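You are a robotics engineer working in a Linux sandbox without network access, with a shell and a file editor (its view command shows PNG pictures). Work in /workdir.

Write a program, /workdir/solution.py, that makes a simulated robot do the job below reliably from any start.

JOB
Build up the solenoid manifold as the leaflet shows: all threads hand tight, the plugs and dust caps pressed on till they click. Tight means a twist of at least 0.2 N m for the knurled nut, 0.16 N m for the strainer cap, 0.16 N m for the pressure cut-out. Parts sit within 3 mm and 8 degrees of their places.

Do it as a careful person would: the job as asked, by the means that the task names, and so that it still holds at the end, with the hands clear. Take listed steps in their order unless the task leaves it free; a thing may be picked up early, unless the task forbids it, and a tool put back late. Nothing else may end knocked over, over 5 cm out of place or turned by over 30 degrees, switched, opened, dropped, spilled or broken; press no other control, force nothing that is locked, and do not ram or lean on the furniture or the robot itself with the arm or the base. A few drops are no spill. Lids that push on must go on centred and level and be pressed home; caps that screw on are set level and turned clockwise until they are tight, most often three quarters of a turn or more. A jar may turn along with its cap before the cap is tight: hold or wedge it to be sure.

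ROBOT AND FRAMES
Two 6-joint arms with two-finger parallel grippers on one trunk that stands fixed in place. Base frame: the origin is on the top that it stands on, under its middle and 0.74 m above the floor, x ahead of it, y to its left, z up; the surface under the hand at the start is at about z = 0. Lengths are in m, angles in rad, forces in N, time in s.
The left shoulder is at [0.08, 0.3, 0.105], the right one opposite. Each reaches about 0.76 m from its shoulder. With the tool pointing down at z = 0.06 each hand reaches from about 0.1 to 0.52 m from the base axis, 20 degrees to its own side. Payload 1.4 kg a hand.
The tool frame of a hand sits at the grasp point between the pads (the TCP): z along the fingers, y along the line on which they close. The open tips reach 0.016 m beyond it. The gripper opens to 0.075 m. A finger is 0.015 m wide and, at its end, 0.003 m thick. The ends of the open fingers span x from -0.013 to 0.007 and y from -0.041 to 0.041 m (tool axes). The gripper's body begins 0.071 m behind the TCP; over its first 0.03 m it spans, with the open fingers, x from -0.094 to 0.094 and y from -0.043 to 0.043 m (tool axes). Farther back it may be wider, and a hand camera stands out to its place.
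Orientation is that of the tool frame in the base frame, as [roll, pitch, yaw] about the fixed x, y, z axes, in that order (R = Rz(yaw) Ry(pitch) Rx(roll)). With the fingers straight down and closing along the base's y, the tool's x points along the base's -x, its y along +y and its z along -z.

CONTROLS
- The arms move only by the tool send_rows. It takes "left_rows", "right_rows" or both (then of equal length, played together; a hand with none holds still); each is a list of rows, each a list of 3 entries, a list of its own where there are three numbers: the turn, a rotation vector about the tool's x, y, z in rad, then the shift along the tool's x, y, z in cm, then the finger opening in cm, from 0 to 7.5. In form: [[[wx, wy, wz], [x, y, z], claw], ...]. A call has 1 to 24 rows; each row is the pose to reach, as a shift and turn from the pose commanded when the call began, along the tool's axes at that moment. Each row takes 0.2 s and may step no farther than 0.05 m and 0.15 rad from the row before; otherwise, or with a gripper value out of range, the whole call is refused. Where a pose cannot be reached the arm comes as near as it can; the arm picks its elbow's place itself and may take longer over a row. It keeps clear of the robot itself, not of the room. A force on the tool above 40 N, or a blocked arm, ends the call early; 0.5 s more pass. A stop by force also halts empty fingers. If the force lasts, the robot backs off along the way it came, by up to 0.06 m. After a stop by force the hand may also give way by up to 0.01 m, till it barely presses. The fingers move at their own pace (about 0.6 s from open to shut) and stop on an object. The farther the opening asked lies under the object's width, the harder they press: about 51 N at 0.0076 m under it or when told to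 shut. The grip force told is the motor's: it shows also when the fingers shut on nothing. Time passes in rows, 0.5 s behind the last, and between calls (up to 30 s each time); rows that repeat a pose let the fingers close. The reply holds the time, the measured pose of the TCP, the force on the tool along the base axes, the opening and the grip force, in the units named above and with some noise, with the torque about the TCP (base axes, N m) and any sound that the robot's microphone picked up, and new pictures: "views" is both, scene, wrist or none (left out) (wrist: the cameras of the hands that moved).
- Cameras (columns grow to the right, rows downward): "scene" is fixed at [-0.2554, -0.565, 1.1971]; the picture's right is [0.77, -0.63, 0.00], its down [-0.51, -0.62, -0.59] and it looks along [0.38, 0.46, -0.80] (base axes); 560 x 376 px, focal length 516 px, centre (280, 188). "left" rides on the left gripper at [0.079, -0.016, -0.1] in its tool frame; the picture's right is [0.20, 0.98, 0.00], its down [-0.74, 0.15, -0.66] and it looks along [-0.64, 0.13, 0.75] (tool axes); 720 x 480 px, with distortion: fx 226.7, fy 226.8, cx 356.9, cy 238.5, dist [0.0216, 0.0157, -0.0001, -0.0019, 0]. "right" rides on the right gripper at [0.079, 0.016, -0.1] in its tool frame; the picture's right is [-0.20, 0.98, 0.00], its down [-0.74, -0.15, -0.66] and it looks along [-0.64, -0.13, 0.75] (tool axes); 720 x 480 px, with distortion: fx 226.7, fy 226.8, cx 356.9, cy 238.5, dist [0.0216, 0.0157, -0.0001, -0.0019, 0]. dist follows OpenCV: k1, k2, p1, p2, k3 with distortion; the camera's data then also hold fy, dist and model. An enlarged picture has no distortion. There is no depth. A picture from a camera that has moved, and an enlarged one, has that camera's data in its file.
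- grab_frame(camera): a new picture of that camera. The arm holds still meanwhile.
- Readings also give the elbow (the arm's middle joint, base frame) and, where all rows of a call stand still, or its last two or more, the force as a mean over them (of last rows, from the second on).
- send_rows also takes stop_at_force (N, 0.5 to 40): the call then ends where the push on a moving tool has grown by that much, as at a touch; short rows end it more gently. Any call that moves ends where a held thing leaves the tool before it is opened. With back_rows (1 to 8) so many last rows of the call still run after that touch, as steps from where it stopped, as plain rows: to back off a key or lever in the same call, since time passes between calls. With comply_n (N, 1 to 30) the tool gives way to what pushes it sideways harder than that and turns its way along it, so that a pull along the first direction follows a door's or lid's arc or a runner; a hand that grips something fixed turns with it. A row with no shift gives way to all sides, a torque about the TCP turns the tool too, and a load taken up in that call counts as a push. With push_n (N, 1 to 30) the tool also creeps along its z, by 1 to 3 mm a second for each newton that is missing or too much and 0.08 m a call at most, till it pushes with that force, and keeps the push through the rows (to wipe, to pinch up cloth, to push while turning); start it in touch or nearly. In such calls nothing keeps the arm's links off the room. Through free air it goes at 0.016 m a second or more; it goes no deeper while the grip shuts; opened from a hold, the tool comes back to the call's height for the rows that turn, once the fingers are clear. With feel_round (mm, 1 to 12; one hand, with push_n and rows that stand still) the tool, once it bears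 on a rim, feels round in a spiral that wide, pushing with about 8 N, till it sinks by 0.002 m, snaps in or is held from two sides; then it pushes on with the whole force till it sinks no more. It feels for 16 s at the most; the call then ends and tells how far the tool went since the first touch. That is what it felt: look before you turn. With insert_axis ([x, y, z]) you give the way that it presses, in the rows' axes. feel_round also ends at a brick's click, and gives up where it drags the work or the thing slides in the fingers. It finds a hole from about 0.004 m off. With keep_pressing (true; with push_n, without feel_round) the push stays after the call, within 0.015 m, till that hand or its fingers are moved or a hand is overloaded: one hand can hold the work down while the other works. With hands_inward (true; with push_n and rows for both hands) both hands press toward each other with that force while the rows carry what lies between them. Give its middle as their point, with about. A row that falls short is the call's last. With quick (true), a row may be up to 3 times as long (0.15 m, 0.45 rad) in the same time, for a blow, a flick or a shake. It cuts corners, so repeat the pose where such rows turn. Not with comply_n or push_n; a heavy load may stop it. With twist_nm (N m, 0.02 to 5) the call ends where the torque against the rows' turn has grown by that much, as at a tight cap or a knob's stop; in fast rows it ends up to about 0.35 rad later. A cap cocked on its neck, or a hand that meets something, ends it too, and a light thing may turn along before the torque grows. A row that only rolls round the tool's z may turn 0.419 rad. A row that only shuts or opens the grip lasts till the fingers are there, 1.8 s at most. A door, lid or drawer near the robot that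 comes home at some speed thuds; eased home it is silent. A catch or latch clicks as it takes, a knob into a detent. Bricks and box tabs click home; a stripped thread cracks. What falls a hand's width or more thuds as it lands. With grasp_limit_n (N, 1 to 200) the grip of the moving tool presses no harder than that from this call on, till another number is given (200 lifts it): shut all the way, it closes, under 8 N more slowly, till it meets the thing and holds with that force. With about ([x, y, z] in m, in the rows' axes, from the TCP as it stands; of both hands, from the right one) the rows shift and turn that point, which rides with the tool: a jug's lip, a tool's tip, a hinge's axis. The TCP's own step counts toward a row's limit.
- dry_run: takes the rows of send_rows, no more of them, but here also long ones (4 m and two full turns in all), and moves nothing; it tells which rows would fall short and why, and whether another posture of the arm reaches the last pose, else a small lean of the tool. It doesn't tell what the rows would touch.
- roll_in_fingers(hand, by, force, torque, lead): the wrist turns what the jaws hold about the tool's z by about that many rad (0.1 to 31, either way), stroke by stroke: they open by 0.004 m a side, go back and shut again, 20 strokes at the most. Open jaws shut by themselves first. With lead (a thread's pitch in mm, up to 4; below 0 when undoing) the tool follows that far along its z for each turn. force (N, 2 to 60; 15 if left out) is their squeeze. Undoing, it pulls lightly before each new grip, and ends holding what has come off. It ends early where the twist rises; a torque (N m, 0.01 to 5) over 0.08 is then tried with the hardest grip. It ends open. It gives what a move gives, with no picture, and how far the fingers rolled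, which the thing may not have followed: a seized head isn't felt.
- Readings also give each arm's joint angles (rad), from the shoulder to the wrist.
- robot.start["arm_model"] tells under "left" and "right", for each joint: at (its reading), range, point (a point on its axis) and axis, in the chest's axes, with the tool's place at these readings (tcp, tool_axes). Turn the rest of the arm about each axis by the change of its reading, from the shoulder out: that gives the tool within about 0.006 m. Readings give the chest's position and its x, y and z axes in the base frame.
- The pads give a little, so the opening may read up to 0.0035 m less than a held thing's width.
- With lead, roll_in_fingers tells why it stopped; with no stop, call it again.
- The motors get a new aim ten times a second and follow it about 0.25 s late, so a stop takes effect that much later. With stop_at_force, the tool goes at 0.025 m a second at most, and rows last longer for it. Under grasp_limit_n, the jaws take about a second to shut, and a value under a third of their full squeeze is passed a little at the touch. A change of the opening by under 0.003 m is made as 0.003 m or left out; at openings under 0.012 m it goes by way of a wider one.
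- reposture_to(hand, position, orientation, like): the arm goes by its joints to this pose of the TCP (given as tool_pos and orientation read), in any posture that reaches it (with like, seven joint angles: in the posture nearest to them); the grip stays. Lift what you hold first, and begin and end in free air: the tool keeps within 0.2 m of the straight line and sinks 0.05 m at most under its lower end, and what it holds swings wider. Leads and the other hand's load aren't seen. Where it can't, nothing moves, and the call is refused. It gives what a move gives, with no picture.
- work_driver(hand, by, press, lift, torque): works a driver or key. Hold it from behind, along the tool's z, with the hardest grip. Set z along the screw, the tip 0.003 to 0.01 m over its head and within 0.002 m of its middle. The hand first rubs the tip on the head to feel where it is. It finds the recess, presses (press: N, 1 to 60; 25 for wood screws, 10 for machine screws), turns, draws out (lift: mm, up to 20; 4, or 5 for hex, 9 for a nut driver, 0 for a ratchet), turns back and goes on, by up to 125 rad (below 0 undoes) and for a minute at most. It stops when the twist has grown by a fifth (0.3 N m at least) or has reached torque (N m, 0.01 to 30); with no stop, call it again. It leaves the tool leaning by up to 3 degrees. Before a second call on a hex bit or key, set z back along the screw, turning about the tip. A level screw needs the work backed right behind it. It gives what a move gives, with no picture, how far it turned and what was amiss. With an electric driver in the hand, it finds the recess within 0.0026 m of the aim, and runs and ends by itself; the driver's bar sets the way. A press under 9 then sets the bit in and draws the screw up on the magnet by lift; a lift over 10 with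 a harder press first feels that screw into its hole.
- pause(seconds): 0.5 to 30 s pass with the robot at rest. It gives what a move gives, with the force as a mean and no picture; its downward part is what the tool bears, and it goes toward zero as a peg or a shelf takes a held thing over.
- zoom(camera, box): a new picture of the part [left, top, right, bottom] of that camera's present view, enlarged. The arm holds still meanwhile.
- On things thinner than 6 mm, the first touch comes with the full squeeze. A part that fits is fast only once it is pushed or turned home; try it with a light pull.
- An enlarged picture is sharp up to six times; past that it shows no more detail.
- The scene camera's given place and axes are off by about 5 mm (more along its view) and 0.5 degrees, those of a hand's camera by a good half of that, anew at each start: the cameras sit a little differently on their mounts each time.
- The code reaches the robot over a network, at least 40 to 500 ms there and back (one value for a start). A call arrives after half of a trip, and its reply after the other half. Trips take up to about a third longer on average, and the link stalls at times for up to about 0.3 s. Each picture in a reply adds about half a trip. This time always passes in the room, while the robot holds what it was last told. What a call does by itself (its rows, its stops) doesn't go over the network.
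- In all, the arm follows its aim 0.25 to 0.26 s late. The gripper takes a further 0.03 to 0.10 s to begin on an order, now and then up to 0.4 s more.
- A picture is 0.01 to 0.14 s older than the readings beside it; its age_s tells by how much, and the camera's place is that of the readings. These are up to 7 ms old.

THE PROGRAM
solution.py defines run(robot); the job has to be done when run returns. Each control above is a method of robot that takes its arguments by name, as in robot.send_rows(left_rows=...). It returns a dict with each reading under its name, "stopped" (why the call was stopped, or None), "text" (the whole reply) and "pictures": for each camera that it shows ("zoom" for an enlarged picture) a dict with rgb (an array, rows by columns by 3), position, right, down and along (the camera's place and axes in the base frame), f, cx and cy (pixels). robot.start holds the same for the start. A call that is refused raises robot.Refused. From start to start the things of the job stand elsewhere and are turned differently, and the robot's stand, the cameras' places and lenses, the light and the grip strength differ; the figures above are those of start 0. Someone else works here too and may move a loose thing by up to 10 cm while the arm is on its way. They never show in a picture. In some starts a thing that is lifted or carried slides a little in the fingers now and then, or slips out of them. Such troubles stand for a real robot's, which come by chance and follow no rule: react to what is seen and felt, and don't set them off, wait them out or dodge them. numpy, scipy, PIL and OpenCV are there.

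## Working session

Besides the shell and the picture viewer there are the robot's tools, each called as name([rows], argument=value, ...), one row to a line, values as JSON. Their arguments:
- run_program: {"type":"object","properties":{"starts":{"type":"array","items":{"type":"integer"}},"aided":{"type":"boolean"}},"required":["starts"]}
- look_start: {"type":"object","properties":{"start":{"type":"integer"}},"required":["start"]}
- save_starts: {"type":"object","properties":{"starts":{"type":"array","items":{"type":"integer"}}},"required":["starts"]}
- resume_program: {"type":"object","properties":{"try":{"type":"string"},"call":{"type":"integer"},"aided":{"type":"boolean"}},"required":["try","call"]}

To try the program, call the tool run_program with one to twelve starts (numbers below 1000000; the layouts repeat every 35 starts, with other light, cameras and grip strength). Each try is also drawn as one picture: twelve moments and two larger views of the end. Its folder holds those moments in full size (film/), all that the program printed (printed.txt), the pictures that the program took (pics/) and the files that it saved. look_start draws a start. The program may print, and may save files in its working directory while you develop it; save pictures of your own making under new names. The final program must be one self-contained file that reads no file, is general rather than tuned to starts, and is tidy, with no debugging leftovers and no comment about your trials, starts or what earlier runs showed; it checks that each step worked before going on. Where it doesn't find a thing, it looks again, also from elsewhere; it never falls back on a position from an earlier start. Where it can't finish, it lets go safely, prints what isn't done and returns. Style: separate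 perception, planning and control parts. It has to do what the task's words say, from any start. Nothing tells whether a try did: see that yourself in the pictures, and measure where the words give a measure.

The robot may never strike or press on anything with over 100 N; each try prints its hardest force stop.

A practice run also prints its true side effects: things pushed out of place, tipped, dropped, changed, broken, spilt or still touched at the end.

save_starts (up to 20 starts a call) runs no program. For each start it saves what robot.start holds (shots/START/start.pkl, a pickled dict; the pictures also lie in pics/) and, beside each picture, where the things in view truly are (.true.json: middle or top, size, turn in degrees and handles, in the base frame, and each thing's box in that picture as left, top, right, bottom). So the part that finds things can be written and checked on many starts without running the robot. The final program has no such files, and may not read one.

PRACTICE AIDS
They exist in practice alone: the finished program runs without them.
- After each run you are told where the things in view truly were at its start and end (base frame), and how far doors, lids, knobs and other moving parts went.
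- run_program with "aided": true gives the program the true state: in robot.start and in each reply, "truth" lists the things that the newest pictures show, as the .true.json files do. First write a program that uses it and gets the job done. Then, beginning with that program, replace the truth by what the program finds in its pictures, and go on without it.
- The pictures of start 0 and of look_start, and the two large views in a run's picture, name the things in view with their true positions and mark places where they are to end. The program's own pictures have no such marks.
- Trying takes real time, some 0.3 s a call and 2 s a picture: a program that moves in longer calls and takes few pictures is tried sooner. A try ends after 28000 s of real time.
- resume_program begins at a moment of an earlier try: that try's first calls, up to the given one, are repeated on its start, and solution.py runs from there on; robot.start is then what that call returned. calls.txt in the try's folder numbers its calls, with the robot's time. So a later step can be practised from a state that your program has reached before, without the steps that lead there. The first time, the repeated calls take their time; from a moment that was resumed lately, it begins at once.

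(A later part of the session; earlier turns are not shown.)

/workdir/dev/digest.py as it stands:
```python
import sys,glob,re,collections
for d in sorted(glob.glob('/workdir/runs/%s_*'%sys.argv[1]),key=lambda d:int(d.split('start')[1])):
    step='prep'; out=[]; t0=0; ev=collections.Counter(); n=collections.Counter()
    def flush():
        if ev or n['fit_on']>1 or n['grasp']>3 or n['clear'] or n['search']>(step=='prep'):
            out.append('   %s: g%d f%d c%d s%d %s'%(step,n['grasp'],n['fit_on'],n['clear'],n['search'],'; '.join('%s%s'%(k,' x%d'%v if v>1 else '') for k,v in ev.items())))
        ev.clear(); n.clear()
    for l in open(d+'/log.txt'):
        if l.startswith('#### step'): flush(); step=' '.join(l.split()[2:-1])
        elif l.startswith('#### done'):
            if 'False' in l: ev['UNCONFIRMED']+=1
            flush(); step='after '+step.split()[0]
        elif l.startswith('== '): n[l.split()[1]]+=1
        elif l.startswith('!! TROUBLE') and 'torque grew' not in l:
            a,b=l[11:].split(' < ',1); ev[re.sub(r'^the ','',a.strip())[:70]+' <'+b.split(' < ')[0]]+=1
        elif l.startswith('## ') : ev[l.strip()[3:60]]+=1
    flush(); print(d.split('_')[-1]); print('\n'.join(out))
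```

```bash
cd /workdir && cat src/h_planning.py && cat dev/logging_layer.py && cat dev/seg.sh
```

```text
# =====================================================================================================================
# Planning: free paths, places to look from, and the grasps and stopovers that bring a part to its seat
# =====================================================================================================================

FOLDED = np.array([0, -0.1, 1.6, 1.3, np.pi / 2, 0])
PARKED = FOLDED + [-1.0, 0, 0, 0, 0, 0]
SWEEP = np.array([0.45, 0.45, 0.4, 0.28, 0.22, 0.14])  # The most that any part of the hand moves per radian of a joint.
HOVER = 45 * MM


def swept(turns):
    """About how far (m) the hand moves when the joints turn by these angles."""
    return np.linalg.norm(turns * SWEEP, axis=-1)


def guard_distances(world, tools):
    """How far, at each of the tool poses, the hand stays outside the zones that the robot guards round its feet."""
    centres = GUARDED_BEADS[:, :3] @ tools[:, :3, :3].transpose(0, 2, 1) + tools[:, None, :3, 3]
    zones = [Body(GUARDED, model.foot) for model in world.models.values()]
    apart = clearances(zones, centres.reshape(-1, 3), np.tile(GUARDED_BEADS[:, 3], len(tools)), 0.04)
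    return apart.reshape(len(tools), -1).min(1)


class Space:
    """The room in which one arm moves, with its hand at an opening and perhaps a part in it."""

    UNKNOWN_PARTS = 30 * MM  # Paths keep this much farther from the bench, where parts may lie unseen.

    def __init__(self, world, side, gap, without=None, parked=False, extra=()):
        self.world, self.model = world, world.models[side]
        self.obstacles = [*world.obstacles(side, without, parked), *extra]
        self.gap, self.load, self.margin = gap, np.zeros((0, 4)), 0.02 + min(0.03, 2 * world.tool_doubt(side))
        if held := world.held(side):
            corners = apply(world.belief.values[held], held.kind.hull.corners)
            self.load = np.c_[corners, np.full(len(corners), 1 * MM)]

    def distances(self, joints, gap, loaded, most):
        """For rows of joint readings, how near the arm comes to the bench and how near to anything else."""
        links, tools = self.model.links(joints)
        hand = np.r_[hand_beads(round(gap / MM), self.model.camera_y), self.load[:len(self.load) * loaded]]
        groups = [(tools, hand), *[(links[:, link], spheres) for link, spheres in LIMB_BEADS.items()]]
        centres = np.concatenate([spheres[:, :3] @ frames[:, :3, :3].transpose(0, 2, 1) + frames[:, None, :3, 3]
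                                  for frames, spheres in groups], axis=1)
        radii = np.concatenate([spheres[:, 3] for _, spheres in groups])
        apart = clearances(self.obstacles, centres.reshape(-1, 3), np.tile(radii, len(joints)), most)
        apart = apart.reshape(len(joints), -1).min(1)
        # The robot keeps its hand, as wide as when open, off its own shoulder and upper arm.
        hand = hand_beads(round(WIDEST / MM), self.model.camera_y)
        for link, (start, end, radius) in ((0, ((0, 0, 0), (0, 0, 100), 48)), (1, LIMBS[1][0])):
            frames = np.linalg.inv(links[:, link]) @ tools
            local = (hand[:, :3] @ frames[:, :3, :3].transpose(0, 2, 1) + frames[:, None, :3, 3]) / MM
            own = (np.linalg.norm(local - np.clip(local, start, end), axis=2) - radius) * MM - hand[:, 3]
            apart = np.minimum(apart, own.min(1))
        return (centres[..., 2] - radii).min(1), apart

    def clearance(self, joints):
        """The room that rows of postures leave for travelling."""
        above, apart = self.distances(joints, self.gap, True, self.margin + 0.02)
        guarded = guard_distances(self.world, self.model.chain.forward(joints)) + self.margin - 15 * MM
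        return np.min([above - self.UNKNOWN_PARTS, apart, guarded], axis=0)

    @staticmethod
    def along(path, pace):
        """Postures along a path of joint waypoints, at most a pace (m) apart, and how far along each lies."""
        lengths = np.r_[0, np.cumsum(swept(np.diff(path, axis=0)))]
        marks = np.linspace(0, lengths[-1], 2 + int(lengths[-1] / pace))
        return np.array([np.interp(marks, lengths, column) for column in np.transpose(path)]).T, marks

    def passable(self, path, ends, rooms, growth):
        """Whether a path keeps a clearance that grows, from the room at two end postures, with the distance from them."""
        for pace in (0.06, 0.008):
            joints = self.along(path, pace)[0]
            needed = (rooms + growth * swept(joints[:, None] - ends)).min(1) - 2 * MM
            if (self.clearance(joints) < np.minimum(needed, self.margin)).any():
                return False
        return True

    def exits(self, joints):
        """Ways out of a posture into the open: straight up, toward the folded posture, or both."""
        tool = self.model.links(joints[None])[1][0]
        lifted, room = self.model.inverse(np.array([shifted(tool, height * Z) for height in (0.025, 0.05, 0.08)]))
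        for way in ([joints, *lifted[:count]] for count in range(4) if (room[:count] > 0.01).all()):
            folded = np.r_[way[-1][0], FOLDED[1:5], way[-1][5]]
            yield way
            yield from ([*way, way[-1] + share * (folded - way[-1])] for share in (0.25, 0.5, 1))

    def route(self, start, goal):
        """A free path of joint waypoints, or None."""
        ends = np.array([start, goal])
        passable = functools.partial(self.passable, ends=ends, rooms=self.clearance(ends))
        paths = [np.array([*out, *back[::-1]]) for out in self.exits(start) for back in list(self.exits(goal))]
        for path in sorted(paths, key=lambda path: swept(np.diff(path, axis=0)).sum() + 0.01 * len(path))[:150]:
            if passable(path, growth=0.12):
                return path
        for growth in (0.08, 0.02):
            if path := self.explore(start, goal, functools.partial(passable, growth=growth)):
                return path
        return None

    def explore(self, start, goal, passable):
        """Grows a tree of free steps from either end until the two meet, and cuts the corners of that path."""
        trees, (low, high) = ([[start]], [[goal]]), (self.model.chain.limits + [0.03, -0.03]).T

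        def nearest(tree, posture):
            return tree[swept(np.array([way[-1] for way in tree]) - posture).argmin()]

        for turn in range(700):
            tree, other = trees[turn % 2], trees[1 - turn % 2]
            centre = tree[RANDOM.integers(len(tree))][-1]
            aim = centre + RANDOM.random() ** 2 * (RANDOM.random() * (FOLDED - centre) + RANDOM.normal(size=6) * 0.1 / SWEEP)
            way = nearest(tree, aim)
            ahead = np.clip(way[-1] + (aim - way[-1]) * min(1, 0.08 / swept(aim - way[-1])), low, high)
            if passable([way[-1], ahead]):
                tree.append([*way, ahead])
                if passable([ahead, nearest(other, ahead)[-1]]):
                    rest, path = (tree[-1] + nearest(other, ahead)[::-1])[::-1 if turn % 2 else 1][1:], [start]
                    while rest:
                        far = next(k for k in range(len(rest))[::-1] if not k or passable([path[-1], rest[k]]))
                        rest, path = rest[far + 1:], [*path, rest[far]]
                    return path
        return None


def looking_poses(point, distances, pitches=(-30, -15, 0, 15, 30, 45)):
    """Tool poses that have a point a little beyond the finger tips, where the hand's camera sees it."""
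    return np.array([pose(point, rot(yaw * DEG * Z) @ rot(pitch * DEG * Y) @ TOOL_DOWN) @ pose(-distance * Z)
                     for yaw in range(0, 360, 15) for pitch in pitches for distance in distances])


def viewpoints(world, side, point, distances, near, without=None):
    """Postures from which a hand's camera has a free and steep view of a point, the nearest to a posture first."""
    space, model = Space(world, side, WIDEST, parked=True), world.models[side]
    tools = looking_poses(point, distances)
    joints, room = model.inverse(tools)
    eyes = (tools @ model.mount)[:, :3, 3]
    steepness = unit(eyes - point)[:, 2]
    costs = swept(joints - near) + 0.3 * np.maximum(0.8 - steepness, 0)
    bodies = [*world.bodies(without), *world.arm_bodies(other_side(side), PARKED)]
    marks = point + 0.012 * np.array([0 * Z, X, Y, -X, -Y])
    partly_hidden = []
    for k in np.argsort(costs):
        if room[k] > 0.04 and steepness[k] > 0.55 and space.clearance(joints[[k]])[0] > space.margin - 0.01:
            shown = cast(bodies, eyes[k], unit(marks - eyes[k]))[0] > np.linalg.norm(marks - eyes[k], axis=1) - 0.012
            if shown.all():
                yield joints[k]
            elif shown[0]:
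                partly_hidden.append((costs[k] - shown.sum(), k))
    yield from (joints[k] for _, k in sorted(partly_hidden))


# A pose at which a part is taken or left, how far it is lifted there, and the step whose seat it is, if any.
Station = collections.namedtuple("Station", "frame lift cost step")


class Hold(collections.namedtuple("Hold", "side station grasp spin opening stroke cost")):
    """A way to hold a part at a station; the stroke is the angle by which the hand can turn it clockwise from there."""

    @property
    def tool(self):
        return self.station.frame @ self.spin @ self.grasp.frame


def seat_station(world, step):
    return Station(world.seat(step, step.rest), max(step.mouth - step.rest + 10, 22) * MM, 0, step)


class Router:
    """Finds the cheapest chain of pick-ups and set-downs, by either arm, that ends with a part at a station."""

    MOVE = 2.5  # The cost of moving the part once.
    CONTENT = 0.5  # How much worse than hoped a hold may be before others are looked into.
    NOTCH, LONGEST_STROKE = 7.5 * DEG, 2.75

    def __init__(self, world, part, failed=(), extra=()):
        self.world, self.part, self.kind, self.failed = world, part, part.kind, failed
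        self.spaces = [Space(world, side, WIDEST, part, True, extra) for side in SIDES]
        self.here, grasps = Station(world.frame(part), HOVER, 0, None), list(part.kind.grasps)
        if part.parent in SIDES:
            grasps.append(part.grasp._replace(frame=inv(world.belief.values[part]), cost=0))
            grasps += [part.grasp._replace(cost=1)] if world.sits_as(part, part.grasp) else []
        self.begin(grasps)

    def begin(self, grasps):
        self.grasps, self.frames = grasps, np.array([grasp.frame for grasp in grasps])
        self.stations, self.costs, self.holds = [], np.zeros((0, 2, len(grasps))), {}
        self.add([self.here])

    def hopeful_costs(self, station, arm, grasps):
        """By grasps and spins: the tool poses at a station, and their costs if nothing is in the way."""
        tools = station.frame @ self.kind.spins @ self.frames[grasps, None]
        costs, model = np.full(tools.shape[:2], np.inf), self.spaces[arm].model
        level = (np.abs(tools[..., 2, 1]) < 0.42) & (tools[..., 2, 2] < -0.45)
        hand = hand_beads(40, model.camera_y)
        level[level] = (tools[level][:, 2, :3] @ hand[:, :3].T - hand[:, 3]).min(1) + tools[level][:, 2, 3] > 0.5 * MM
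        if level.any():
            tilt = np.arccos(-tools[level][:, 2, 2].clip(-1, 1))
            joints, room = model.inverse(tools[level])
            room = np.minimum(room, model.inverse(pose(station.lift * Z) @ tools[level])[1])
            way = swept(joints - self.world.joints[model.side])
            costs[level] = (np.where(room > 0.015, 0.02 / np.abs(room), np.inf) + 0.1 * np.abs(joints[:, 5])
                            + 8 * np.maximum(-0.35 - joints[:, 1], 0) + 30 * tools[level][:, 2, 1] ** 2
                            + 1.5 * np.maximum(joints[:, 0] - 1.2, 0)
                            + 3 * (1 - guard_distances(self.world, tools[level]) / 0.04) ** 2
                            + (tilt / ((15 if station.step else 60) * DEG)) ** 2
                            + np.minimum(way, 0.3) * (3 if station is self.here else 0.5))
        return tools, costs + np.array([self.grasps[k].cost for k in grasps])[:, None]

    def add(self, stations):
        every = np.arange(len(self.grasps))
        self.stations += stations
        costs = [[self.hopeful_costs(station, arm, every)[1].min(1) for arm in range(2)] for station in stations]
        self.costs = np.r_[self.costs, np.reshape(costs, (-1, 2, len(every)))]

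    def failed_twice(self, side, tool):
        return sum(side == hold.side and (separation(tool, hold.tool) < (0.012, 12 * DEG)).all() for hold in self.failed) > 1

    def check(self, index, arm, grasp):
        """The best hold with a grasp at a station, now with regard to what is in the way."""
        station, space, width = self.stations[index], self.spaces[arm], self.grasps[grasp].width
        tools, costs = (values[0] for values in self.hopeful_costs(station, arm, [grasp]))
        best = Hold(SIDES[arm], station, self.grasps[grasp], None, WIDEST, 0, np.inf)
        if station.step and station.step.method == "screw":
            return self.for_turning(best, space, costs.min())
        for spin in np.argsort(costs):
            if costs[spin] >= best.cost:
                break
            tool = tools[spin]
            if self.failed_twice(best.side, tool):
                continue
            heights = np.linspace(0, station.lift, 5)
            joints = space.model.inverse(np.array([shifted(tool, height * Z) for height in heights]))[0]
            shut = space.distances(joints[:1], width - 3 * MM, False, 0.012)[1][0] if station.step else np.inf
            for play in (4 * MM,) if station.step else (9 * MM, 5 * MM, 3 * MM):
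                opening = min(width + 2 * play, WIDEST)
                above, apart = (values.min() for values in space.distances(joints, opening, False, 0.012))
                fingers = hand_beads(round(opening / MM), space.model.camera_y)
                own = clearances([Body(self.kind.hull, station.frame)], apply(tool, fingers[:, :3]), fingers[:, 3], 0.01)
                if above < 0.5 * MM or own.min() < 0 or shut < 0.3 * MM:
                    break
                cost = costs[spin] + 3 * (1 - min(apart, play + 2 * MM, 10 * MM) / (10 * MM)) ** 2 + 0.6 * MM / above
                if apart > 0.5 * MM and cost < best.cost:
                    best = best._replace(spin=self.kind.spins[spin], opening=opening, cost=cost)
                if apart > play:
                    break
        return best

    def for_turning(self, hold, space, cost):
        """The hold from which the hand can make the longest clockwise stroke."""
        station, opening = hold.station, hold.grasp.width + 8 * MM
        spins = np.array([pose(turn=-angle * Z) for angle in np.arange(0, 2 * np.pi - 0.01, self.NOTCH)])
        tools, free = station.frame @ spins @ hold.grasp.frame, np.full(len(spins), np.isfinite(cost))
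        for height in ((station.step.seat - station.step.rest) * MM, station.lift):
            joints, room = space.model.inverse(pose(height * Z) @ tools)
            free &= (room > 0.025) & (np.abs(joints[:, 5]) < 1.9)
            if free.any():
                free[free] = space.distances(joints[free], opening, False, 0.012)[1] > 3.5 * MM
        strokes = np.array([0 if self.failed_twice(hold.side, tool) else (np.roll(free, -k).argmin() - 1) * self.NOTCH
                            for k, tool in enumerate(tools)]).clip(0, self.LONGEST_STROKE)
        best = (strokes - 0.05 * np.abs(joints[:, 5])).argmax()
        if strokes[best] < 0.35:
            return hold
        return hold._replace(spin=spins[best], opening=opening, stroke=strokes[best],
                             cost=cost + 0.5 + 1.2 / strokes[best] ** 2)

    def best_hold(self, index):
        """The best hold at one station with any grasp, or None."""
        best = None
        for arm, grasp in sorted(np.ndindex(self.costs.shape[1:]), key=lambda link: self.costs[index][link]):
            if self.costs[index, arm, grasp] >= (best.cost if best else np.inf):
                break
            hold = self.check(index, arm, grasp)
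            best = hold if hold.cost < (best.cost if best else np.inf) else best
        return best

    def pick_up(self):
        """The best hold where the part lies, or None; if need be, one that is shallow, off centre or askew."""
        self.begin(self.kind.grasps)
        hopeful, hold = np.flatnonzero(np.isfinite(self.costs[0]).any(0)), self.best_hold(0)
        if hold or not len(hopeful):
            return hold
        most = np.array([4 * MM, 0, min(6 * MM, self.kind.height / 4), 12 * DEG, 5 * DEG, 15 * DEG])
        tip, square, askew = pose(TIP * Z), [], []
        for k in RANDOM.choice(hopeful, 60 if self.kind.turned else 900):
            shares, grasp = RANDOM.uniform([-1, 0, -1, -1, -1, -1], [1, 0, 0, 1, 1, 1]), self.grasps[k]
            for grasps, way in ((square, shares * most * (1, 0, 1, 0, 1, 0)), (askew, shares * most)):
                grasps.append(Grasp(grasp.frame @ nudged(tip, way) @ inv(tip), grasp.width, 0.3 * shares @ shares))
        self.begin(askew)
        if hold := self.best_hold(0):
            grasp = next(grasp for grasp, other in zip(square, askew) if other is hold.grasp)
            return hold._replace(grasp=grasp, spin=hold.spin @ hold.grasp.frame @ inv(grasp.frame))
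        return None

    def cheapest(self, goals):
        """The cheapest chain by the present costs, as (station, arm, grasp) for each pick-up and set-down."""
        arrive = np.full(len(self.stations), np.inf)
        carry = np.full(self.costs.shape[1:], np.inf)
        extra = np.array([station.cost for station in self.stations])
        if self.part.parent in SIDES:
            carry[SIDES.index(self.part.parent), len(self.kind.grasps):] = 0
        else:
            arrive[0] = 0
        layers, best = [], (np.inf, [])
        for _ in range(5):
            taken = None
            if np.isfinite(arrive).any():
                totals = arrive[:, None, None] + self.costs + self.MOVE
                carry, taken = totals.min(0), totals.argmin(0)
            totals = (carry + self.costs).reshape(len(arrive), -1)
            arrive = totals.min(1) + extra
            layers.append((taken, totals.argmin(1)))
            station = goals[arrive[goals].argmin()]
            if arrive[station] < best[0]:
                best = (arrive[station], [])
                for taken, brought in layers[::-1]:
                    hold = divmod(brought[station], len(self.grasps))
                    best[1].insert(0, (station, *hold))
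                    if taken is not None:
                        station = taken[hold]
                        best[1].insert(0, (station, *hold))
            arrive[[0, *goals]] = np.inf
            if np.isinf(arrive).all():
                break
        return best

    def solve(self, goals):
        """Checks only what lies on the cheapest chain, until that chain holds."""
        while True:
            cost, chain = self.cheapest(goals)
            unchecked = [link for link in chain if link not in self.holds]
            if not unchecked:
                return cost, [self.holds[link] for link in chain]
            for link in unchecked:
                self.holds[link] = self.check(*link)
                self.costs[link] = max(self.holds[link].cost - self.CONTENT, self.costs[link] - 0.2)
                if np.isinf(self.costs[link]):
                    break

    def stopovers(self, toward, upright=0.0):
        """Stations on the free bench on the way to a place, with a bonus for those where the part stands upright."""
        world, here = self.world, self.here.frame[:3, 3]
        spots = GRID[::7, ::7].reshape(-1, 3)
        reach = np.min([np.linalg.norm(spots[:, :2] - model.chain.base, axis=1) for model in world.models.values()], axis=0)
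        spots = spots[(reach > 0.16) & (reach < 0.42) & (spots[:, 0] > 0.07) & (np.abs(spots[:, 1]) < 0.55)]
        free = clearances(self.spaces[0].obstacles, spots, np.zeros(len(spots)), 0.12) - self.kind.hull.radius
        costs = (0.012 / np.maximum(free, 1e-4) + np.linalg.norm(spots - here, axis=1)
                 + np.linalg.norm(spots - toward, axis=1))
        chosen = []
        for k in np.argsort(costs):
            apart = 0.045 if abs(spots[k, 1]) < 0.08 else 0.08
            if free[k] > 0.015 and all(np.linalg.norm(spots[k] - spots[other]) > apart for other in chosen):
                chosen.append(k)
        chosen = sorted(chosen, key=lambda k: costs[k] - 0.5 * (abs(spots[k, 1]) < 0.08))[:14]
        return [Station(frame, HOVER, costs[k] + upright * (frame[2, 2] < 0.9), None) for k in chosen
                for frame in resting_frames(self.kind, spots[k] * (1, 1, 0), self.kind.rests, 30)]

    def put_away(self):
        """The holds that bring the part to a free place; one that sits too deep in the hand is let go just over it."""
        places = self.stopovers(self.here.frame[:3, 3], 2 * self.MOVE)
        for drop in (0, 4 * MM, 10 * MM, 20 * MM) if self.part.parent in SIDES else (0,):
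            self.add([place._replace(frame=shifted(place.frame, drop * Z)) for place in places])
            if holds := self.solve(list(range(1, len(self.stations))))[1]:
                return holds
        return []

    def plan(self, step=None):
        """The holds that bring the part to a step's seat, or to any free place on the bench; empty if there are none."""
        if self.part.parent == "bench" and not self.best_hold(0):
            return list(filter(None, [self.pick_up()]))
        if step is None:
            return self.put_away()
        self.add([seat_station(self.world, step)])
        if self.part.step is step:
            return list(filter(None, [self.best_hold(1)]))
        cost, holds = self.solve([1])
        if cost < 2 * self.MOVE + 2 - self.MOVE * (self.part.parent in SIDES):
            return holds
        self.add(self.stopovers(self.stations[1].frame[:3, 3]))
        return self.solve([1])[1]

# ---- development logging ----
import pickle, time, traceback, builtins, os
np.set_printoptions(precision=4, suppress=True, linewidth=200)
_LOG = open("log.txt", "w", buffering=1)
_REC, _FITS, _SNAPS, _SIGHTS = [], [], [], []
def say(*a): _LOG.write(" ".join(str(x) for x in a) + "\n")
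def print(*a, **k): say("##", *a); builtins.print(*a, **k)
def mmdeg(d): return " ".join("%.1f" % a for a in np.r_[d[:3] / MM, d[3:] / DEG])
def name_of(shape):
    return next((k.name for k in KINDS if k.shape is shape), "manifold" if shape is MANIFOLD else "leaflet" if shape is LEAFLET else "fingers")
class Spy:
    def __init__(s, robot): s.r, s.start, s.n, s.clock, s.truth = robot, robot.start, 0, 0, []
    def __getattr__(s, name):
        f = getattr(s.r, name)
        if name == "Refused": return f
        def call(**kw):
            r = f(**kw); s.n += 1; s.clock = r.get("clock", s.clock)
            _REC.append((name, kw, {k: v for k, v in r.items() if k != "pictures"},
                         {c: {k: v for k, v in p.items() if k != "rgb"} for c, p in (r.get("pictures") or {}).items()}))
            if r.get("truth"): s.truth = r["truth"].get("things", []) if isinstance(r["truth"], dict) else r["truth"]
            side = "left" if "left_rows" in kw or kw.get("hand") == "left" else "right"
            if name not in ("zoom", "grab_frame", "dry_run"):
                extra = [l for l in r["text"].split("\n") if l.strip() and not l.lstrip().startswith(("left_", "right_", "clock", "chest", "left joints", "right joints", "stopped"))]
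                say("[%d %.0fs]" % (s.n, s.clock), name[:4], side[0], len(kw.get(side + "_rows", [])), {k: v for k, v in kw.items() if "rows" not in k} or "",
                    "gap %.1f" % (r[side + "_grip_width"] * 1000), "g", r[side + "_finger_force"], "F", r[side + "_contact_force"], "T", r[side + "_torque"], (r["stopped"] or "")[:90], " / ".join(extra)[:300])
            else: say("[%d]" % s.n, name, kw.get("camera"))
            return r
        return call
def snapshot(world):
    return dict(joints=dict(world.joints), gaps=dict(world.gaps), values={k: v.copy() for k, v in world.belief.values.items() if not isinstance(k, Thing)},
        things=[(name_of(t.shape), t.parent, world.frame(t)) for t in (world.manifold, world.leaflet, *world.parts) if t.parent])
def _note(self, view, shape, best, step, surprise):
    say("    fit", view.name, name_of(shape), "q%.2f n%d s%.1f |" % (best.quality, best.count, surprise), mmdeg(step))
    _FITS.append(dict(call=view.call, camera=view.camera, wood=view.wood, shape=name_of(shape), frame=best.frame, quality=best.quality, count=best.count, surprise=surprise, name=view.name, step=step,
        information=best.information, **{**snapshot(self.world), "all_joints": dict(self.world.joints), "joints": view.joints}))
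Eyes.note = _note
def _wrap(cls, name, before=None, after=None):
    f = getattr(cls, name)
    def g(self, *a, **k):
        if before: before(self, *a, **k)
        t = time.process_time(); r = f(self, *a, **k)
        if after: after(self, r, time.process_time() - t, *a, **k)
        return r
    setattr(cls, name, g)
def _adopted(self, view, t, *a, **k):
    view.call = self.robot.n; _SNAPS.append(dict(call=view.call, name=view.name, camera=view.camera, wood=view.wood, **snapshot(self.world)))
_wrap(Eyes, "adopt", after=_adopted)
def _identified(self, f, t, view, place, *a, **k):
    say("    cand", view.call, (place[:2] * 1000).round(), f.kind.name, "up", f.frame[2, :3].round() + 0, "m%.0f q%.2f %s cpu %.1f" % (f.merit, f.quality, "" if f.flat else "LEAN", t))
    _SIGHTS.append(dict(call=view.call, place=place, kind=f.kind.name, frame=f.frame, merit=f.merit, quality=f.quality, flat=f.flat))
_wrap(Finder, "identify", after=_identified)
_presence = presence
def presence(view, body, others):
    p = _presence(view, body, others); say("    presence", name_of(body.shape), "%.2f" % p); return p
_wrap(Arm, "glide", after=lambda self, r, t, tool, *a, **k: say("    miss", mmdeg(difference(self.tool, tool))))
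_wrap(Arm, "travel", after=lambda self, r, t, goal, *a, **k: say("    arrive", ((self.joints - goal) * 1000).round(), "cpu %.1f" % t))
def _hold(h): return "%s(%.3f %.3f) t%d o%.0f c%.1f" % (h.side[0], *h.tool[:2, 3], np.arccos(-h.tool[2, 2].clip(-1, 1)) / DEG * np.sign(h.tool[2, 0]), (h.opening - h.grasp.width) * 500, h.cost) + (" s%.1f" % h.stroke if h.stroke else "")
_wrap(Router, "plan", after=lambda self, H, t, *a, **k: say("  plan", self.kind.name, "cpu %.1f" % t, " | ".join(map(_hold, H))))
for _c, _n in [(Scout, "inspect"), (Scout, "looks_seated")] + [(Handler, n) for n in ("grasp", "carry", "set_down", "fit_on", "clear", "make_room")]:
    _wrap(_c, _n, before=lambda self, *a, _n=_n, **k: (lambda part: say("==", _n, part.kind.name, part.parent and (self.world.middle(part) * 1000).round(1), "%.0fs" % self.eyes.robot.clock))(next(x for x in a if isinstance(x, Thing))))
_wrap(Scout, "search", before=lambda self, *a, **k: say("== search", k, [p.kind.name for p in self.world.missing()]), after=lambda self, r, t, *a, **k: say("== searched; missing", [p.kind.name for p in self.world.missing()]))
def truth_near(robot, point):
    T = [t for t in robot.truth if "centre" in t and np.linalg.norm((np.array(t["centre"]) - point)[:2]) < 0.025 and t["centre"][2] > 0.03]
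    return " ; ".join("%s %s y%s t%s %s" % (t["name"], t["centre"], t["yaw"], t["tilt"], t["foot_top_z"]) for t in T[-9:])
def _at(self, tag):
    f = inv(self.world.seat(self.step, 0)) @ self.arm.tool @ self.in_hand
    say("    AT", tag, (f[:3, 3] / MM).round(1), "tilt", (f[:2, 2] / DEG).round(1), "turn %.2f" % self.turn)
for _n in ("hover", "lower", "stir", "press", "stroke", "regrip", "poke"):
    _wrap(Seating, _n, before=(lambda self, *a, **k: _at(self, "caught")) if _n == "stir" else None, after=None if _n == "poke" else lambda self, r, t, *a, _n=_n, **k: _at(self, "%s %s" % (_n, "" if r is None else r)))
def _seated(self, r, t, side, part):
    f = self.world.belief.values[part]
    say("  SEATED", part.kind.name, r, (f[:3, 3] / MM).round(1), (rotvec(f) / DEG).round(1), "sd %.1f" % (np.sqrt(self.world.belief.spread(self.world.belief.pose(part))[2, 2]) / MM), "TRUTH", truth_near(self.robot, self.world.middle(part)))
_wrap(Scout, "looks_seated", after=_seated)
_wrap(Job, "do", before=lambda self, step: say("#### step", STEPS.index(step) + 1, step.kind.name, "%.0fs" % self.scout.robot.clock), after=lambda self, r, t, step: (say("#### done", step.kind.name, r, "cpu %.0f" % t), dump(self)))
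_wrap(Trouble, "__init__", before=lambda self, *a: say("!! TROUBLE", str(a[0])[:100], "<", " < ".join(f.name for f in traceback.extract_stack()[::-1] if f.name not in ("g", "<lambda>"))[:110]))
def dump(job):
    pickle.dump(dict(start=job.scout.robot.start, calls=_REC, fits=_FITS, snaps=_SNAPS, sights=_SIGHTS, end=snapshot(job.world)), open("rec.pkl", "wb"))
def run(robot):
    job = Job(Spy(robot))
    try:
        try: job.build()
        except Trouble as trouble: print(f"Gave up: {trouble}.")
        finally: job.finish()
    except Exception: print(traceback.format_exc()[-700:])
    print("end %.0fs cpu %.0f" % (job.scout.robot.clock, time.process_time())); dump(job)
#!/bin/bash
# seg.sh run start step [pattern] [width]
awk "/#### step $3 /{a=1} a{print} a&&/#### done/{exit}" /workdir/runs/$1_start$2/log.txt | grep -E "${4:-==|TROUBLE|plan}" | sed 's/ < do < build.*//; s/{.grasp_limit_n.: \([0-9]*\)}/G\1/; s/  */ /g' | cut -c1-${5:-150}
```

```bash
cd /workdir && python3 dev/digest.py 027 | cut -c1-220 | head -80; grep -n "presence" runs/027_start*/log.txt | awk '$NF<-0.05' | cut -c1-100 | head -60
```

```text
start0
   3 blue dust cap: g2 f1 c2 s0 there is no free way <travel x8
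   4 strainer cap: g2 f2 c0 s0 
   8 seal ring: g3 f2 c2 s1 seal ring is not to be seen in the hand <carry x2; seal ring is not where it was <inspect; stopped in row 3 (left hand): the held thing left the tool; the comman <send
   16 coil plug: g5 f1 c0 s0 arm fell short <send x2
   after 17: g0 f0 c0 s0 end 2622s cpu 304
start1
   3 blue dust cap: g2 f1 c0 s1 blue dust cap has moved <grasp
   5 pressure cut-out: g4 f2 c0 s0 
   12 knurled nut: g2 f2 c0 s0 
   15 coil plug: g8 f1 c0 s0 arm fell short <send x4
   after 17: g0 f0 c0 s0 end 2946s cpu 259
start2
   12 knurled nut: g2 f2 c0 s0 
   13 knurled nut: g2 f2 c0 s0 knurled nut catches on its seat <lower
   after 17: g0 f0 c0 s0 end 2594s cpu 203
start3
   5 pressure cut-out: g3 f2 c1 s0 arm fell short <send x3
   8 seal ring: g2 f1 c1 s1 seal ring is not to be seen in the hand <carry x2; seal ring is not where it was <inspect
   12 knurled nut: g2 f2 c0 s0 
   13 knurled nut: g3 f2 c0 s0 
   14 knurled nut: g2 f1 c0 s1 
   12 knurled nut: g0 f0 c0 s2 no knurled nut is to be found <choose; Gave up: no knurled nut is to be found.; Not done: part 12, the knurled nut.; end 3183s cpu 419
start4
   5 pressure cut-out: g3 f2 c0 s1 stopped in row 6 (left hand): the held thing left the tool; the comman <send
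   11 red coil: g4 f1 c1 s2 stopped in row 6 (left hand): the held thing left the tool; the comman <send x2
   13 knurled nut: g2 f2 c0 s0 
   14 knurled nut: g3 f2 c0 s0 
   12 knurled nut: g0 f0 c0 s2 there is no free way <travel x3; no knurled nut is to be found <choose; Gave up: no knurled nut is to be found.; Not done: part 12, the knurled nut.; end 3517s cpu 365
start5
   5 pressure cut-out: g3 f1 c0 s1 
   12 knurled nut: g3 f4 c1 s0 knurled nut catches on its seat <lower x2
   13 knurled nut: g2 f2 c0 s0 
   14 knurled nut: g3 f2 c0 s0 
   15 coil plug: g10 f1 c0 s0 stopped in row 15 (left hand): the arm was blocked (arm near the robot <send; arm fell short <send x7; fingers do not get down beside the coil plug <grasp
   12 knurled nut: g0 f0 c0 s2 no knurled nut is to be found <choose; Gave up: no knurled nut is to be found.; there is no free way <travel; Not done: part 12, the knurled nut.; end 2723s cpu 356
start6
   4 strainer cap: g2 f2 c0 s0 
   5 pressure cut-out: g3 f1 c1 s0 arm fell short <send x2
   6 seal ring: g2 f2 c0 s0 seal ring catches on its seat <lower
   8 seal ring: g2 f1 c0 s0 arm fell short <send
   14 knurled nut: g2 f2 c0 s0 
   16 coil plug: g3 f1 c0 s0 stopped in row 5 (right hand): the force on the tool passed its limit  <send
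   after 17: g0 f0 c0 s0 end 2684s cpu 211
start7
   3 blue dust cap: g2 f1 c1 s0 
   4 strainer cap: g2 f2 c0 s0 
   12 knurled nut: g4 f1 c1 s1 stopped in row 6 (right hand): the held thing left the tool; the comma <send; no hand can get at the knurled nut and bring it to its place <next_hold x2
   14 knurled nut: g2 f2 c0 s0 
   15 coil plug: g8 f1 c0 s0 arm fell short <send x4
   after 17: g0 f0 c0 s0 end 2638s cpu 304
start8
   3 blue dust cap: g1 f1 c0 s1 blue dust cap is not where it was <inspect
   5 pressure cut-out: g7 f1 c0 s0 arm fell short <send x4
   8 seal ring: g3 f1 c0 s1 seal ring is not where it was <inspect
   13 knurled nut: g2 f2 c0 s0 
   14 knurled nut: g0 f0 c0 s2 no knurled nut is to be found <choose; Gave up: no knurled nut is to be found.; Not done: part 14, the knurled nut.; end 2930s cpu 342
start9
   4 strainer cap: g1 f2 c0 s0 strainer cap catches on its seat <lower
   13 knurled nut: g2 f2 c0 s0 
   14 knurled nut: g3 f4 c1 s0 knurled nut catches on its seat <lower x2
   14 knurled nut: g0 f0 c0 s2 no knurled nut is to be found <choose; Gave up: no knurled nut is to be found.; Not done: part 14, the knurled nut.; end 3275s cpu 325
start12
   3 blue dust cap: g2 f1 c1 s0 
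   5 pressure cut-out: g2 f1 c1 s0 there is no free way <travel x2; arm fell short <send x2
   6 seal ring: g2 f2 c1 s0 seal ring catches on its seat <lower; seal ring is not to be seen in the hand <carry
   8 seal ring: g4 f2 c1 s3 seal ring is not to be seen in the hand <carry x2; seal ring is not where it was <inspect; seal ring has moved <grasp; seal ring did not stay on its seat <looks_seated
   12 knurled nut: g0 f0 c0 s2 there is no free way <travel x5; no knurled nut is to be found <choose; Gave up: no knurled nut is to be found.; Not done: part 12, the knurled nut.; end 2683s cpu 378
start13
   1 mesh strainer: g3 f1 c1 s0 
   3 blue dust cap: g2 f1 c0 s1 blue dust cap has moved <grasp
   4 strainer cap: g2 f1 c0 s1 stopped in row 6 (left hand): the held thing left the tool; the comman <send
   5 pressure cut-out: g4 f2 c1 s0 
   7 seal ring: g4 f5 c1 s2 a pose is out of reach <joints_for; seal ring catches on its seat <lower; seal ring did not stay on its seat <looks_seated x2
   13 knurled nut: g2 f2 c0 s0 
   14 knurled nut: g5 f3 c0 s1 stopped in row 6 (left hand): the held thing left the tool; the comman <send
   17 coil plug: g3 f1 c1 s0 there is no free way <travel x3
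   after 17: g0 f0 c0 s0 end 3738s cpu 331
runs/027_start1/log.txt:402:    presence blue dust cap -0.94
runs/027_start1/log.txt:3256:    presence knurled nut -0.17
runs/027_start12/log.txt:1243:    presence seal ring -0.93
runs/027_start12/log.txt:1341:    presence seal ring -0.76
runs/027_start12/log.txt:2889:    presence knurled nut -0.45
runs/027_start12/log.txt:2904:    presence knurled nut -0.17
runs/027_start13/log.txt:493:    presence blue dust cap -0.94
runs/027_start13/log.txt:1319:    presence seal ring -0.66
runs/027_start13/log.txt:1415:    presence seal ring -0.65
runs/027_start3/log.txt:2829:    presence knurled nut -0.38
runs/027_start4/log.txt:3246:    presence knurled nut -0.34
runs/027_start5/log.txt:434:    presence seal ring -0.25
runs/027_start5/log.txt:640:    presence pressure cut-out -0.09
runs/027_start5/log.txt:2868:    presence knurled nut -0.37
runs/027_start8/log.txt:3009:    presence knurled nut -0.37
runs/027_start9/log.txt:3286:    presence knurled nut -0.26
```

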